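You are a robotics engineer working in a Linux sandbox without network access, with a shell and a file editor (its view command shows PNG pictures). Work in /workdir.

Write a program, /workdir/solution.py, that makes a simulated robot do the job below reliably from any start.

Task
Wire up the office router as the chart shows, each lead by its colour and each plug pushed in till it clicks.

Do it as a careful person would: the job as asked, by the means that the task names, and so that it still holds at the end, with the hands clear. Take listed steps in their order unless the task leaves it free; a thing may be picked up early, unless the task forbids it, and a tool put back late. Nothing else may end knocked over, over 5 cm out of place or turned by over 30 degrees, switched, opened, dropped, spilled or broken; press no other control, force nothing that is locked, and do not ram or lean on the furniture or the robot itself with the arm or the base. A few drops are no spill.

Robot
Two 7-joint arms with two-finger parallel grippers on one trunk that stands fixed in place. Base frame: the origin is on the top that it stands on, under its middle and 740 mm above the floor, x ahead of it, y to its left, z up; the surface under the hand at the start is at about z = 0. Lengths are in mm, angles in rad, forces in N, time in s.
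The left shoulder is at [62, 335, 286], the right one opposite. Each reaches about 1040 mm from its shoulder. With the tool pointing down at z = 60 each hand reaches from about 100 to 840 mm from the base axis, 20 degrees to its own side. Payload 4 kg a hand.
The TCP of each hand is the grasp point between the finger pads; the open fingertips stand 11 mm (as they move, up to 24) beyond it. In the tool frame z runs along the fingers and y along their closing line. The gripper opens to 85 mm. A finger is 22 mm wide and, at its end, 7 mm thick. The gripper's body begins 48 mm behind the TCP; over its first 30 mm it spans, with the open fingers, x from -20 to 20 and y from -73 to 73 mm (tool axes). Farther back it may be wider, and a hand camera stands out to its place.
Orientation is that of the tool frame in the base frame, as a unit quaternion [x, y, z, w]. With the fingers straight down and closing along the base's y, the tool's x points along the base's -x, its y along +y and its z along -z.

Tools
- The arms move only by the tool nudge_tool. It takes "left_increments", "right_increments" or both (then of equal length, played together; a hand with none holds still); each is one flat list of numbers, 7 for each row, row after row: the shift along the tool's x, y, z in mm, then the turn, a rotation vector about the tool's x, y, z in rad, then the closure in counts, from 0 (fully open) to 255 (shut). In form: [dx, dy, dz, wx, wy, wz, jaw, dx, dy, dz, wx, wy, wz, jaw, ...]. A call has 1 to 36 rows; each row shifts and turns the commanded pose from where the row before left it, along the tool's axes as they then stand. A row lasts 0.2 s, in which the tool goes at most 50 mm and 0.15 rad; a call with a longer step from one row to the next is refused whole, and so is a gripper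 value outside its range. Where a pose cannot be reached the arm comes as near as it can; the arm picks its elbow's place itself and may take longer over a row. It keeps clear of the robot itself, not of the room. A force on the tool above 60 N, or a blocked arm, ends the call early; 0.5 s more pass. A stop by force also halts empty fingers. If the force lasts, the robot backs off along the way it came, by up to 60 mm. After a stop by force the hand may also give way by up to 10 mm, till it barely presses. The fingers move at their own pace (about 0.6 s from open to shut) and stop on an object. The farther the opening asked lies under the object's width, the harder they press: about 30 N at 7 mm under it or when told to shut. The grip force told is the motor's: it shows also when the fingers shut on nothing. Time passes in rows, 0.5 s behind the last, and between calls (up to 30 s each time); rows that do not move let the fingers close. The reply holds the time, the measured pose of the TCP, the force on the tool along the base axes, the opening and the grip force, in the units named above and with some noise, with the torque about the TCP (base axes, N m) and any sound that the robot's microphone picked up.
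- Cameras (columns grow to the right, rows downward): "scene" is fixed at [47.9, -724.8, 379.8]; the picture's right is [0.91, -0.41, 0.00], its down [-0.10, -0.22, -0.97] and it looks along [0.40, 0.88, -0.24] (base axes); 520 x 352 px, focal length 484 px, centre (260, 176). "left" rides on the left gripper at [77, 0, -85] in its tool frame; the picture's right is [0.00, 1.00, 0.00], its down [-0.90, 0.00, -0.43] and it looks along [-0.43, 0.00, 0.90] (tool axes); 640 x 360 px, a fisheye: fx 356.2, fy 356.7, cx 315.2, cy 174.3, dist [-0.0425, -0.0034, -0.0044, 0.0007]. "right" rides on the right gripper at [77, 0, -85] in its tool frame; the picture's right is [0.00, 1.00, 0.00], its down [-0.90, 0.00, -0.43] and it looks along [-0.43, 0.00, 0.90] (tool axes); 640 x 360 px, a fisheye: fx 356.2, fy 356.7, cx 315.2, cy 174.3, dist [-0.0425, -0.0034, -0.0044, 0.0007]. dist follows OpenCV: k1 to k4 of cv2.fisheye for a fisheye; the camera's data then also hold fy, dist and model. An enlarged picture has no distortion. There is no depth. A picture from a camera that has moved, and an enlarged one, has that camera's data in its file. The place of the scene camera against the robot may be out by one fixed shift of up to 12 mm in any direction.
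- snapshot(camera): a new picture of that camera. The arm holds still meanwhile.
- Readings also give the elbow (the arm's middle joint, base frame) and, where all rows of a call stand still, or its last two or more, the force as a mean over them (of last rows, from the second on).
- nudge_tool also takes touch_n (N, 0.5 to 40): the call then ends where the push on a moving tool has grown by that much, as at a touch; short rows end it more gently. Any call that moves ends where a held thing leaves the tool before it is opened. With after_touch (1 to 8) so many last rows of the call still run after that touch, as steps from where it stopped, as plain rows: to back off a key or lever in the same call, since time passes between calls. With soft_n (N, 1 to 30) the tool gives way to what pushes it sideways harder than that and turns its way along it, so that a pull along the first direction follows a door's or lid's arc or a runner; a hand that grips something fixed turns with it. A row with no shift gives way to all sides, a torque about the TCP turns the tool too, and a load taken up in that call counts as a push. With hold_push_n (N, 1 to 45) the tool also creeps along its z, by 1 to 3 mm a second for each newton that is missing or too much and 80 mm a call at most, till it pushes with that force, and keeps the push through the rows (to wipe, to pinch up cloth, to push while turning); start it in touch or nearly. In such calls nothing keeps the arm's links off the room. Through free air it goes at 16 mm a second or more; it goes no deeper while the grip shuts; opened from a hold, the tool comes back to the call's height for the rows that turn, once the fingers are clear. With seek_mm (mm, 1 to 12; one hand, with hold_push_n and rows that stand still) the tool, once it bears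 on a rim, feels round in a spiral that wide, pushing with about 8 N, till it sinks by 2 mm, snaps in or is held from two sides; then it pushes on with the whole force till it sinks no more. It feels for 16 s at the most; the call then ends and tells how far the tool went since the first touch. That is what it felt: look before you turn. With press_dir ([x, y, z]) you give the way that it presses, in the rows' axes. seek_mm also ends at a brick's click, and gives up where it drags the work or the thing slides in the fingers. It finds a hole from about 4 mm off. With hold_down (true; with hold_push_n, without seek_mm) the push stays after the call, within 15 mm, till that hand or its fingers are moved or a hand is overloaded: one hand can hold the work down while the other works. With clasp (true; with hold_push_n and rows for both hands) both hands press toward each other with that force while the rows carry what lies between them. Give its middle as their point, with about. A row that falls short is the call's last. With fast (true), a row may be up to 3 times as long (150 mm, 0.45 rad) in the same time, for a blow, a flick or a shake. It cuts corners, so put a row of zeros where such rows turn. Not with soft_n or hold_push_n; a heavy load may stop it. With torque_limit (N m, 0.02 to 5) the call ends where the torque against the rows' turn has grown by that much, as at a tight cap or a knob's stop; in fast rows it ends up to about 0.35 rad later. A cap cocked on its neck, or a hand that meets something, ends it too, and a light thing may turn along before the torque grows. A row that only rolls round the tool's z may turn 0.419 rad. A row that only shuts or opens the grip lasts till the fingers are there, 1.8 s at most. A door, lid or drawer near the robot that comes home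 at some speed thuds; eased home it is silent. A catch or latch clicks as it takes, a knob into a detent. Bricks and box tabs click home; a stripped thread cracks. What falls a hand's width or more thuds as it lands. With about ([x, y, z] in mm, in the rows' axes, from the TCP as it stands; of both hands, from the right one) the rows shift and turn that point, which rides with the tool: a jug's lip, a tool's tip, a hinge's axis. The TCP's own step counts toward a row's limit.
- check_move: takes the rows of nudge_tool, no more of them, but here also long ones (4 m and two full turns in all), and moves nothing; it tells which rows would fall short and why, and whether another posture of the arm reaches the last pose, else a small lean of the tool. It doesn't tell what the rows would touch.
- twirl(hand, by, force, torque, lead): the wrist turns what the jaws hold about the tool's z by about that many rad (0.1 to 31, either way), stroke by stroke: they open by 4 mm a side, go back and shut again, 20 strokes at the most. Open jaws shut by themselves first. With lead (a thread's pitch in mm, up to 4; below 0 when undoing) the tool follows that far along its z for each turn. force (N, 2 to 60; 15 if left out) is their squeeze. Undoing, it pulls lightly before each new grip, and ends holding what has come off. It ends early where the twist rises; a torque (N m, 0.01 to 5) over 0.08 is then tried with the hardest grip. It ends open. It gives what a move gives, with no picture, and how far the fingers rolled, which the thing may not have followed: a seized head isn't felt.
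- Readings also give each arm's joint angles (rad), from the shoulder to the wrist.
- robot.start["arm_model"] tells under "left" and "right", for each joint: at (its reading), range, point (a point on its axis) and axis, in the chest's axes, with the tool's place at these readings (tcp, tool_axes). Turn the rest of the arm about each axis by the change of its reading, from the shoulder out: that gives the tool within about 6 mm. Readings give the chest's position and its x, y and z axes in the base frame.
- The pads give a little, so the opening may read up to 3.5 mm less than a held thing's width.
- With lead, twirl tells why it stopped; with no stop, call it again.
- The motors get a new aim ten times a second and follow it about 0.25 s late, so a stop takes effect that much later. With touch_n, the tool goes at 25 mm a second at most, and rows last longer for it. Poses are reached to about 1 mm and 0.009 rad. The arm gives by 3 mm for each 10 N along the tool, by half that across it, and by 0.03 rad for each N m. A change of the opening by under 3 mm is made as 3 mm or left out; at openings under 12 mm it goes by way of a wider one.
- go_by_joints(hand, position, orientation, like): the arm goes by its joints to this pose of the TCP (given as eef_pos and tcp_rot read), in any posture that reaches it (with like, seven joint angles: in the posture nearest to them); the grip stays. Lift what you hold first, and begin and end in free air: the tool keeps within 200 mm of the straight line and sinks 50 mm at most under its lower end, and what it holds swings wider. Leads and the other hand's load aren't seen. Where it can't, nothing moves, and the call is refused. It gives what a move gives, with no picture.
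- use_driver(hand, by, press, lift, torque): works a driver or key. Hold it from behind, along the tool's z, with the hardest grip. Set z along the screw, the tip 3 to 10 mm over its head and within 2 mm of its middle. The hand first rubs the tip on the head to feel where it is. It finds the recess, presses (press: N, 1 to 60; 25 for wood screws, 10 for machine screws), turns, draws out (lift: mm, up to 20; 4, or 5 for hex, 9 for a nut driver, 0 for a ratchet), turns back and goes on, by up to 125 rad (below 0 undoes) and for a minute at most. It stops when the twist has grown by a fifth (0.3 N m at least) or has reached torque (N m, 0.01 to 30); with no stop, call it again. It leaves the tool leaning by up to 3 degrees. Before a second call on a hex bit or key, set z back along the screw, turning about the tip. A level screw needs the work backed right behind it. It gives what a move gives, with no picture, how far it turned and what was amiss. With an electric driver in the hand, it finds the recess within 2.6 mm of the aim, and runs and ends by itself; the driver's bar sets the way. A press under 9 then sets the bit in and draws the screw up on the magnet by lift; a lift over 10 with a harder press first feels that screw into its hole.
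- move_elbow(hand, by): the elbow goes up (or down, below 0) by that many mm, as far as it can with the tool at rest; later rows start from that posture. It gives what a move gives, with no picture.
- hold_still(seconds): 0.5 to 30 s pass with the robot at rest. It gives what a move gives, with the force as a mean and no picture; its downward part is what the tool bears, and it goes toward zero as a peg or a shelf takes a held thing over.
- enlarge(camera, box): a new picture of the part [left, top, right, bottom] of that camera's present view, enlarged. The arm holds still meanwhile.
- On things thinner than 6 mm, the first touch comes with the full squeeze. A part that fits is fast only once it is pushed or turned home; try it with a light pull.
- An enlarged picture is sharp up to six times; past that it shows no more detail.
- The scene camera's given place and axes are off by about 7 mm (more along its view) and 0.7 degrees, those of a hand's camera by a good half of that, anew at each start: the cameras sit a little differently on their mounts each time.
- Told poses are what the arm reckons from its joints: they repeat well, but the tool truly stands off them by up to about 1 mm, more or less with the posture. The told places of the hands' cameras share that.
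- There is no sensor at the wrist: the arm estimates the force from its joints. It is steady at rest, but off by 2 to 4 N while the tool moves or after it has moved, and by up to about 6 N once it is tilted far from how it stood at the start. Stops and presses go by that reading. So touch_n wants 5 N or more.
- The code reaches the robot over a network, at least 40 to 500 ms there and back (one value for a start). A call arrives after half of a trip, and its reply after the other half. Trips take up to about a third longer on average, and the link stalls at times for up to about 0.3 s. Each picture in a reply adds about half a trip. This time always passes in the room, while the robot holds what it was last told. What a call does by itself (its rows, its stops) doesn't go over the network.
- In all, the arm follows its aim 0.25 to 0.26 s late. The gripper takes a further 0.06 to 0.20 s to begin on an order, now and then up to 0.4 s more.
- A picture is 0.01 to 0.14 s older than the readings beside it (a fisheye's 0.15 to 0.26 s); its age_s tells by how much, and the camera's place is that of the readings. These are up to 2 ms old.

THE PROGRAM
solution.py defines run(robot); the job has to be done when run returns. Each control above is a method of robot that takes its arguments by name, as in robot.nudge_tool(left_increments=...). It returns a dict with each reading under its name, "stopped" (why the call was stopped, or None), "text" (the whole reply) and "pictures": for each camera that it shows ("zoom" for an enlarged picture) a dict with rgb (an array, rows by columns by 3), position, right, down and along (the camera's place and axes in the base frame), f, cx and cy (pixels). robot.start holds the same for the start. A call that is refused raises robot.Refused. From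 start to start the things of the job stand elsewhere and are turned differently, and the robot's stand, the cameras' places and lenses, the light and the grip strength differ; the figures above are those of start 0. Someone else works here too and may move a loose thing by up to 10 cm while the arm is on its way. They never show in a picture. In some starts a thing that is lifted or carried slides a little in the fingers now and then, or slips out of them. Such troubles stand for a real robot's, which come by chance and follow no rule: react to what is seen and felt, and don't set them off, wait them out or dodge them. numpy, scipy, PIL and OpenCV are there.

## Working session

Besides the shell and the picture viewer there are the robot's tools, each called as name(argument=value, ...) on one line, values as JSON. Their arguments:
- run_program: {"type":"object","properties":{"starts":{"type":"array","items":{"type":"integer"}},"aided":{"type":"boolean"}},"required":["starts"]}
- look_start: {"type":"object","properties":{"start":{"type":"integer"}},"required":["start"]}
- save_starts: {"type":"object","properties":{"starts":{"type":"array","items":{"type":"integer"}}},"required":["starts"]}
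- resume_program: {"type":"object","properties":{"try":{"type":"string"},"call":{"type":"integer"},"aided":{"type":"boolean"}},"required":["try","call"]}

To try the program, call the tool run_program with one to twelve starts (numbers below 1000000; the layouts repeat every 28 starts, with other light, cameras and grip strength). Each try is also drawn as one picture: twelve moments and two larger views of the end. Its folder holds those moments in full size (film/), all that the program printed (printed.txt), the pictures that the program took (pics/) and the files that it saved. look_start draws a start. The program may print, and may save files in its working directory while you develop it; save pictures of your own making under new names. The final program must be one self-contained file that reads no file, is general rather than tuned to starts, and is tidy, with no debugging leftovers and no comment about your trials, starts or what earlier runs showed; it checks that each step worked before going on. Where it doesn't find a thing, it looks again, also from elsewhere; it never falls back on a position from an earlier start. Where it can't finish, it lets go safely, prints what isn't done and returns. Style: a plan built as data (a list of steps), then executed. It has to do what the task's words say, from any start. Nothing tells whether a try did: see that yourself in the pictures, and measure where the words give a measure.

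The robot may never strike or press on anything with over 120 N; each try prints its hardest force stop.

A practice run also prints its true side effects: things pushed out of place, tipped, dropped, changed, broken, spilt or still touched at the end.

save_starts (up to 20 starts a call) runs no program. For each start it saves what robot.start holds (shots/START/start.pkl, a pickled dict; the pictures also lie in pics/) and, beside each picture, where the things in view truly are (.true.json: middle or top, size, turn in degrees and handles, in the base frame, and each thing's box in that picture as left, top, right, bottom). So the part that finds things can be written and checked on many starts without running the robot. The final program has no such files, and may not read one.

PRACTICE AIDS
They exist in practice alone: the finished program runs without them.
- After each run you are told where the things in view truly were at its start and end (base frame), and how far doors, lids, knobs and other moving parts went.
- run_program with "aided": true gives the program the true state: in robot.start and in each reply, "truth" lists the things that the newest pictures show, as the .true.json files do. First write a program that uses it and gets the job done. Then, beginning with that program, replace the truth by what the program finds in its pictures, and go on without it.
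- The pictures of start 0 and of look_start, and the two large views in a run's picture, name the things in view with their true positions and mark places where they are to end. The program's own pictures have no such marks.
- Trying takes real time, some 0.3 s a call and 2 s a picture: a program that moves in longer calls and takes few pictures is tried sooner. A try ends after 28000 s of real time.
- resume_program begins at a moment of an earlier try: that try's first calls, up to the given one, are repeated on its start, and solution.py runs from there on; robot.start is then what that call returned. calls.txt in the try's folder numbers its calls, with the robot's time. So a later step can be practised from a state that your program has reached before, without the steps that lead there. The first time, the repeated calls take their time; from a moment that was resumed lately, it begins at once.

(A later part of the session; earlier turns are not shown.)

run_program(starts=[3098,3099,3100,3103,3104,3105,3106,3107], aided=false)

```text
start 3098: the program ran to its end; ended at 768 s after 474 calls; force stops 0; side effects: none; picture: runs/036_start3098/film.png
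truly, at the start (base frame, mm): black lead middle [238.0, 23.0, 3.0]; black plug middle [334.0, 108.0, 7.0], turned -74.0 degrees; black plug middle [365.0, 3.0, 7.0], turned -74.0 degrees; yellow lead middle [270.0, 295.0, 3.0]; yellow plug middle [400.0, 290.0, 7.0], turned -117.0 degrees; yellow plug middle [349.0, 193.0, 7.0], turned -117.0 degrees; blue lead middle [276.0, -307.0, 3.0]; blue plug middle [360.0, -208.0, 7.0], turned -65.0 degrees; blue plug middle [406.0, -309.0, 7.0], turned -65.0 degrees; red lead middle [235.0, -143.0, 3.0]; red plug middle [329.0, -53.0, 7.0], turned -71.0 degrees; red plug middle [364.0, -157.0, 7.0], turned -71.0 degrees; chart middle [659.0, 29.0, 170.0], turned -88.0 degrees
truly, at the end (base frame, mm): black lead middle [320.0, 163.0, 17.0]; black plug middle [431.0, 243.0, 36.0], turned -90.0 degrees; black plug middle [431.0, 88.0, 36.0], turned -90.0 degrees; yellow lead middle [319.0, 120.0, 18.0]; yellow plug middle [433.0, 197.0, 36.0], turned -90.0 degrees; yellow plug middle [433.0, 45.0, 36.0], turned -90.0 degrees; blue lead middle [320.0, -86.0, 16.0]; blue plug middle [433.0, -5.0, 36.0], turned -90.0 degrees; blue plug middle [433.0, -170.0, 36.0], turned -90.0 degrees; red lead middle [330.0, -170.0, 19.0]; red plug middle [433.0, -48.0, 36.0], turned -90.0 degrees; red plug middle [433.0, -290.0, 36.0], turned -90.0 degrees; volume knob middle [395.0, -556.0, 8.0], turned 0.0 degrees; divide keycap middle [338.0, -556.0, 6.0], turned -81.0 degrees; four keycap middle [416.0, -608.0, 6.0], turned -89.0 degrees; times keycap middle [364.0, -608.0, 6.0], turned -100.0 degrees

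start 3099: the program ran to its end; ended at 774 s after 470 calls; force stops 0; side effects: none; picture: runs/036_start3099/film.png
truly, at the start (base frame, mm): black lead middle [249.0, 36.0, 3.0]; black plug middle [362.0, 96.0, 7.0], turned -88.0 degrees; black plug middle [367.0, -14.0, 7.0], turned -87.0 degrees; yellow lead middle [163.0, 106.0, 4.0]; yellow plug middle [288.0, 137.0, 7.0], turned -101.0 degrees; yellow plug middle [268.0, 29.0, 7.0], turned -101.0 degrees; blue lead middle [192.0, -295.0, 3.0]; blue plug middle [278.0, -197.0, 7.0], turned -66.0 degrees; blue plug middle [322.0, -297.0, 7.0], turned -66.0 degrees; red lead middle [275.0, -41.0, 4.0]; red plug middle [377.0, 50.0, 7.0], turned -81.0 degrees; red plug middle [394.0, -58.0, 7.0], turned -81.0 degrees; chart middle [661.0, -3.0, 170.0], turned -95.0 degrees
truly, at the end (base frame, mm): black lead middle [321.0, 152.0, 19.0]; black plug middle [431.0, 243.0, 36.0], turned -90.0 degrees; black plug middle [431.0, 88.0, 36.0], turned -90.0 degrees; yellow lead middle [321.0, 134.0, 18.0]; yellow plug middle [433.0, 197.0, 36.0], turned -90.0 degrees; yellow plug middle [433.0, 45.0, 36.0], turned -90.0 degrees; blue lead middle [321.0, -85.0, 17.0]; blue plug middle [433.0, -5.0, 36.0], turned -90.0 degrees; blue plug middle [433.0, -170.0, 36.0], turned -90.0 degrees; red lead middle [331.0, -178.0, 19.0]; red plug middle [433.0, -48.0, 36.0], turned -90.0 degrees; red plug middle [433.0, -290.0, 36.0], turned -90.0 degrees; volume knob middle [395.0, -556.0, 8.0], turned 0.0 degrees; divide keycap middle [338.0, -556.0, 6.0], turned -81.0 degrees; four keycap middle [416.0, -608.0, 6.0], turned -89.0 degrees; times keycap middle [364.0, -608.0, 6.0], turned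 -100.0 degrees

start 3100: the program ran to its end; ended at 736 s after 456 calls; force stops 0; side effects: none; picture: runs/036_start3100/film.png
truly, at the start (base frame, mm): black lead middle [293.0, -44.0, 4.0]; black plug middle [386.0, 44.0, 7.0], turned -72.0 degrees; black plug middle [420.0, -60.0, 7.0], turned -72.0 degrees; yellow lead middle [279.0, 226.0, 3.0]; yellow plug middle [396.0, 282.0, 7.0], turned -89.0 degrees; yellow plug middle [398.0, 172.0, 7.0], turned -89.0 degrees; blue lead middle [167.0, -134.0, 3.0]; blue plug middle [295.0, -130.0, 7.0], turned -114.0 degrees; blue plug middle [254.0, -233.0, 7.0], turned -114.0 degrees; red lead middle [223.0, -49.0, 4.0]; red plug middle [312.0, 48.0, 7.0], turned -66.0 degrees; red plug middle [352.0, -54.0, 7.0], turned -70.0 degrees; chart middle [652.0, 28.0, 170.0], turned -89.0 degrees
truly, at the end (base frame, mm): black lead middle [321.0, 152.0, 19.0]; black plug middle [431.0, 243.0, 36.0], turned -90.0 degrees; black plug middle [431.0, 88.0, 36.0], turned -90.0 degrees; yellow lead middle [320.0, 134.0, 18.0]; yellow plug middle [433.0, 197.0, 36.0], turned -90.0 degrees; yellow plug middle [433.0, 45.0, 36.0], turned -90.0 degrees; blue lead middle [320.0, -89.0, 17.0]; blue plug middle [433.0, -5.0, 36.0], turned -90.0 degrees; blue plug middle [433.0, -170.0, 36.0], turned -90.0 degrees; red lead middle [330.0, -169.0, 18.0]; red plug middle [433.0, -48.0, 36.0], turned -90.0 degrees; red plug middle [433.0, -290.0, 36.0], turned -90.0 degrees; volume knob middle [395.0, -556.0, 8.0], turned 0.0 degrees; divide keycap middle [338.0, -556.0, 6.0], turned -81.0 degrees; four keycap middle [416.0, -608.0, 6.0], turned -89.0 degrees; times keycap middle [364.0, -608.0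, 6.0], turned -100.0 degrees

start 3103: the program ran to its end; ended at 844 s after 472 calls; force stops 0; side effects: none; picture: runs/036_start3103/film.png
truly, at the start (base frame, mm): black lead middle [221.0, 103.0, 4.0]; black plug middle [340.0, 154.0, 7.0], turned -91.0 degrees; black plug middle [334.0, 46.0, 7.0], turned -92.0 degrees; yellow lead middle [221.0, 111.0, 4.0]; yellow plug middle [305.0, 209.0, 7.0], turned -69.0 degrees; yellow plug middle [351.0, 108.0, 7.0], turned -66.0 degrees; blue lead middle [279.0, -242.0, 3.0]; blue plug middle [388.0, -172.0, 7.0], turned -82.0 degrees; blue plug middle [403.0, -281.0, 7.0], turned -82.0 degrees; red lead middle [259.0, -83.0, 3.0]; red plug middle [358.0, 1.0, 7.0], turned -75.0 degrees; red plug middle [387.0, -106.0, 7.0], turned -75.0 degrees; chart middle [663.0, 102.0, 170.0], turned -87.0 degrees
truly, at the end (base frame, mm): black lead middle [319.0, 217.0, 18.0]; black plug middle [431.0, 293.0, 36.0], turned -90.0 degrees; black plug middle [431.0, 138.0, 36.0], turned -90.0 degrees; yellow lead middle [319.0, 172.0, 17.0]; yellow plug middle [433.0, 247.0, 36.0], turned -90.0 degrees; yellow plug middle [433.0, 95.0, 36.0], turned -90.0 degrees; blue lead middle [321.0, -40.0, 17.0]; blue plug middle [433.0, 45.0, 36.0], turned -90.0 degrees; blue plug middle [433.0, -120.0, 36.0], turned -90.0 degrees; red lead middle [330.0, -118.0, 20.0]; red plug middle [433.0, 2.0, 36.0], turned -90.0 degrees; red plug middle [433.0, -240.0, 36.0], turned -90.0 degrees; volume knob middle [395.0, -506.0, 8.0], turned 0.0 degrees; four keycap middle [416.0, -558.0, 6.0], turned -89.0 degrees; times keycap middle [364.0, -558.0, 6.0], turned -100.0 degrees; divide keycap middle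 [338.0, -506.0, 6.0], turned -81.0 degrees

start 3104: the program ran to its end; ended at 689 s after 432 calls; force stops 0; side effects: none; picture: runs/036_start3104/film.png
truly, at the start (base frame, mm): black lead middle [247.0, -2.0, 4.0]; black plug middle [376.0, 0.0, 7.0], turned -115.0 degrees; black plug middle [329.0, -99.0, 7.0], turned -115.0 degrees; yellow lead middle [184.0, 122.0, 3.0]; yellow plug middle [296.0, 187.0, 7.0], turned -85.0 degrees; yellow plug middle [305.0, 77.0, 7.0], turned -85.0 degrees; blue lead middle [254.0, -245.0, 3.0]; blue plug middle [382.0, -227.0, 7.0], turned -107.0 degrees; blue plug middle [350.0, -332.0, 7.0], turned -107.0 degrees; red lead middle [228.0, -64.0, 3.0]; red plug middle [357.0, -51.0, 7.0], turned -109.0 degrees; red plug middle [320.0, -155.0, 7.0], turned -109.0 degrees; chart middle [656.0, 27.0, 170.0], turned -87.0 degrees; volume knob middle [395.0, -556.0, 8.0], turned 0.0 degrees; divide keycap middle [338.0, -556.0, 6.0], turned -81.0 degrees
truly, at the end (base frame, mm): black lead middle [319.0, 164.0, 18.0]; black plug middle [431.0, 243.0, 36.0], turned -90.0 degrees; black plug middle [431.0, 88.0, 36.0], turned -90.0 degrees; yellow lead middle [319.0, 120.0, 17.0]; yellow plug middle [433.0, 197.0, 36.0], turned -90.0 degrees; yellow plug middle [433.0, 45.0, 36.0], turned -90.0 degrees; blue lead middle [320.0, -87.0, 17.0]; blue plug middle [433.0, -5.0, 36.0], turned -90.0 degrees; blue plug middle [433.0, -170.0, 36.0], turned -90.0 degrees; red lead middle [330.0, -169.0, 17.0]; red plug middle [433.0, -48.0, 36.0], turned -90.0 degrees; red plug middle [433.0, -290.0, 36.0], turned -90.0 degrees; volume knob middle [395.0, -556.0, 8.0], turned 0.0 degrees; divide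 keycap middle [338.0, -556.0, 6.0], turned -81.0 degrees; four keycap middle [416.0, -608.0, 6.0], turned -89.0 degrees; times keycap middle [364.0, -608.0, 6.0], turned -100.0 degrees

start 3105: the program ran to its end; ended at 584 s after 403 calls; force stops 0; side effects: none; picture: runs/036_start3105/film.png
truly, at the start (base frame, mm): black lead middle [263.0, 93.0, 3.0]; black plug middle [401.0, 94.0, 7.0], turned -115.0 degrees; black plug middle [329.0, -14.0, 7.0], turned -117.0 degrees; yellow lead middle [243.0, 111.0, 4.0]; yellow plug middle [357.0, 148.0, 7.0], turned -99.0 degrees; yellow plug middle [361.0, 45.0, 7.0], turned -96.0 degrees; blue lead middle [176.0, -156.0, 4.0]; blue plug middle [283.0, -81.0, 7.0], turned -80.0 degrees; blue plug middle [301.0, -189.0, 7.0], turned -80.0 degrees; red lead middle [256.0, -112.0, 3.0]; red plug middle [377.0, -66.0, 7.0], turned -94.0 degrees; red plug middle [369.0, -176.0, 7.0], turned -94.0 degrees; chart middle [663.0, 103.0, 170.0], turned -92.0 degrees
truly, at the end (base frame, mm): black lead middle [319.0, 167.0, 18.0]; black plug middle [431.0, 243.0, 35.0], turned -90.0 degrees; black plug middle [431.0, 88.0, 36.0], turned -90.0 degrees; yellow lead middle [319.0, 123.0, 17.0]; yellow plug middle [433.0, 197.0, 36.0], turned -90.0 degrees; yellow plug middle [433.0, 45.0, 36.0], turned -90.0 degrees; blue lead middle [321.0, -85.0, 17.0]; blue plug middle [433.0, -5.0, 36.0], turned -90.0 degrees; blue plug middle [433.0, -170.0, 36.0], turned -90.0 degrees; red lead middle [330.0, -170.0, 18.0]; red plug middle [433.0, -48.0, 36.0], turned -90.0 degrees; red plug middle [433.0, -290.0, 36.0], turned -90.0 degrees; volume knob middle [395.0, -556.0, 8.0], turned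 0.0 degrees; divide keycap middle [338.0, -556.0, 6.0], turned -81.0 degrees; four keycap middle [416.0, -608.0, 6.0], turned -89.0 degrees; times keycap middle [364.0, -608.0, 6.0], turned -100.0 degrees

start 3106: the program ran to its end; ended at 922 s after 498 calls; force stops 0; side effects: none; picture: runs/036_start3106/film.png
truly, at the start (base frame, mm): black lead middle [294.0, 133.0, 3.0]; black plug middle [417.0, 167.0, 7.0], turned -100.0 degrees; black plug middle [398.0, 58.0, 7.0], turned -100.0 degrees; yellow lead middle [298.0, 262.0, 3.0]; yellow plug middle [412.0, 324.0, 7.0], turned -87.0 degrees; yellow plug middle [419.0, 214.0, 7.0], turned -87.0 degrees; blue lead middle [240.0, -271.0, 4.0]; blue plug middle [366.0, -235.0, 7.0], turned -94.0 degrees; blue plug middle [348.0, -334.0, 7.0], turned -99.0 degrees; red lead middle [237.0, -178.0, 3.0]; red plug middle [319.0, -77.0, 7.0], turned -64.0 degrees; red plug middle [365.0, -177.0, 7.0], turned -64.0 degrees; chart middle [659.0, 118.0, 170.0], turned -88.0 degrees
truly, at the end (base frame, mm): black lead middle [320.0, 163.0, 17.0]; black plug middle [431.0, 243.0, 36.0], turned -90.0 degrees; black plug middle [431.0, 88.0, 36.0], turned -90.0 degrees; yellow lead middle [319.0, 119.0, 18.0]; yellow plug middle [433.0, 197.0, 36.0], turned -90.0 degrees; yellow plug middle [433.0, 45.0, 36.0], turned -90.0 degrees; blue lead middle [320.0, -89.0, 18.0]; blue plug middle [433.0, -5.0, 36.0], turned -90.0 degrees; blue plug middle [433.0, -170.0, 36.0], turned -90.0 degrees; red lead middle [330.0, -169.0, 17.0]; red plug middle [433.0, -48.0, 36.0], turned -90.0 degrees; red plug middle [433.0, -290.0, 36.0], turned -90.0 degrees; volume knob middle [395.0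, -556.0, 8.0], turned 0.0 degrees; divide keycap middle [338.0, -556.0, 6.0], turned -81.0 degrees; four keycap middle [416.0, -608.0, 6.0], turned -89.0 degrees; times keycap middle [364.0, -608.0, 6.0], turned -100.0 degrees
Setback: the yellow plug slid in the fingers.

start 3107: the program ran to its end; ended at 832 s after 464 calls; force stops 0; side effects: none; picture: runs/036_start3107/film.png
truly, at the start (base frame, mm): black lead middle [277.0, 138.0, 3.0]; black plug middle [399.0, 177.0, 7.0], turned -98.0 degrees; black plug middle [384.0, 68.0, 7.0], turned -98.0 degrees; yellow lead middle [157.0, 124.0, 4.0]; yellow plug middle [282.0, 158.0, 7.0], turned -100.0 degrees; yellow plug middle [263.0, 50.0, 7.0], turned -100.0 degrees; blue lead middle [227.0, -263.0, 3.0]; blue plug middle [351.0, -226.0, 7.0], turned -98.0 degrees; blue plug middle [335.0, -335.0, 7.0], turned -98.0 degrees; red lead middle [260.0, -106.0, 3.0]; red plug middle [380.0, -57.0, 7.0], turned -93.0 degrees; red plug middle [375.0, -167.0, 7.0], turned -93.0 degrees; chart middle [651.0, -22.0, 170.0], turned -90.0 degrees
truly, at the end (base frame, mm): black lead middle [319.0, 164.0, 18.0]; black plug middle [431.0, 243.0, 36.0], turned -90.0 degrees; black plug middle [431.0, 88.0, 36.0], turned -90.0 degrees; yellow lead middle [320.0, 126.0, 17.0]; yellow plug middle [433.0, 197.0, 36.0], turned -90.0 degrees; yellow plug middle [433.0, 45.0, 36.0], turned -90.0 degrees; blue lead middle [320.0, -86.0, 17.0]; blue plug middle [433.0, -5.0, 36.0], turned -90.0 degrees; blue plug middle [433.0, -170.0, 36.0], turned -90.0 degrees; red lead middle [330.0, -168.0, 17.0]; red plug middle [433.0, -48.0, 36.0], turned -90.0 degrees; red plug middle [433.0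, -290.0, 36.0], turned -90.0 degrees; volume knob middle [395.0, -556.0, 8.0], turned 0.0 degrees; divide keycap middle [338.0, -556.0, 6.0], turned -81.0 degrees; four keycap middle [416.0, -608.0, 6.0], turned -89.0 degrees; times keycap middle [364.0, -608.0, 6.0], turned -100.0 degrees
```

```bash
cd /workdir && cmp solution.py runs/036_start3107/solution.py && cmp solution.py runs/034_start2016/solution.py && echo same; for d in runs/03[456]_*; do [ -s $d/printed.txt ] && echo "$d: $(cat $d/printed.txt | tr '\n' '|')"; done; head -c 1200 runs/036_start3106/calls.txt; echo; echo ----; grep -ihoE 'thud|pop[a-z]*|slip[a-z]*|left the tool|leaves|dropp[a-z]*|crack|blocked|stopped[^,;.]*' runs/03[456]_*/calls.txt | sort | uniq -c
```

```text
same
runs/034_start2031: Setback: the fingers hold a cord with the blue plug.|
runs/035_start3083: Setback: the fingers met something on their way down.|
runs/036_start3106: Setback: the yellow plug slid in the fingers.|
1 4.4 s go_by_joints
2 6.9 s go_by_joints
3 9.6 s nudge_tool
4 10.1 s enlarge
5 14.0 s nudge_tool
6 14.5 s snapshot
7 18.1 s enlarge
8 21.5 s nudge_tool
9 22.0 s snapshot
10 27.6 s nudge_tool
11 28.1 s snapshot
12 32.8 s nudge_tool
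13 33.2 s enlarge
14 35.6 s nudge_tool
15 36.1 s enlarge
16 38.9 s nudge_tool
17 39.4 s enlarge
18 42.4 s nudge_tool
19 42.9 s enlarge
20 46.4 s nudge_tool
21 52.3 s go_by_joints
22 55.7 s go_by_joints
23 58.3 s nudge_tool
24 58.8 s enlarge
25 62.6 s nudge_tool
26 63.0 s enlarge
27 65.9 s nudge_tool
28 66.4 s enlarge
29 69.3 s nudge_tool
30 69.8 s enlarge
31 72.3 s nudge_tool
32 72.8 s enlarge
33 75.4 s nudge_tool
34 79.4 s go_by_joints
35 79.8 s enlarge
36 80.5 s enlarge
37 100.0 s check_move
38 102.8 s nudge_tool
39 103.3 s enlarge
40 105.0 s nudge_tool
41 107.7 s nudge_tool
42 109.1 s nudge_tool
43 110.5 s nudge_tool
44 111.9 s nudge_tool
45 112.4 s enlarge
46 114.0 s nudge_tool
47 115.6 s nudge_tool
48 117.7 s nudge_tool
49 119.2 s nudge_tool
50 119.7 s enlarge
51 121.7 s nudge_tool
52 123.7 s nudge_tool
53 124.9 s nudge_tool
54 126.1 s nudge_tool
55 127.3 s nudge_tool
56 128.7 s nudge_tool
57 130.7 s nudge_tool
58 132.4 s nudge_tool
59 135.2 s go_by
----
```

View /workdir/runs/036_start3106/film.png

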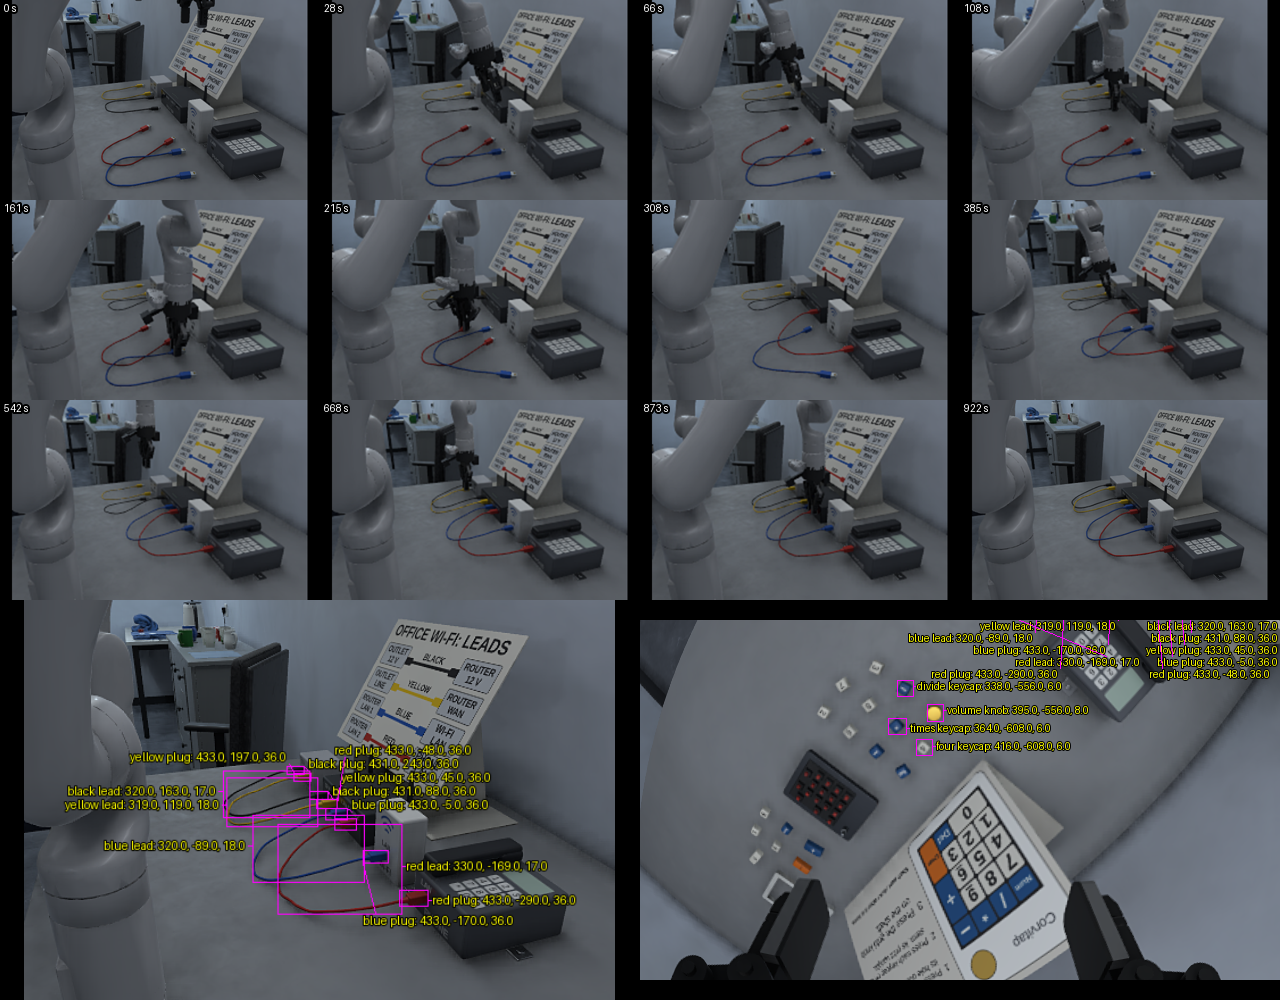

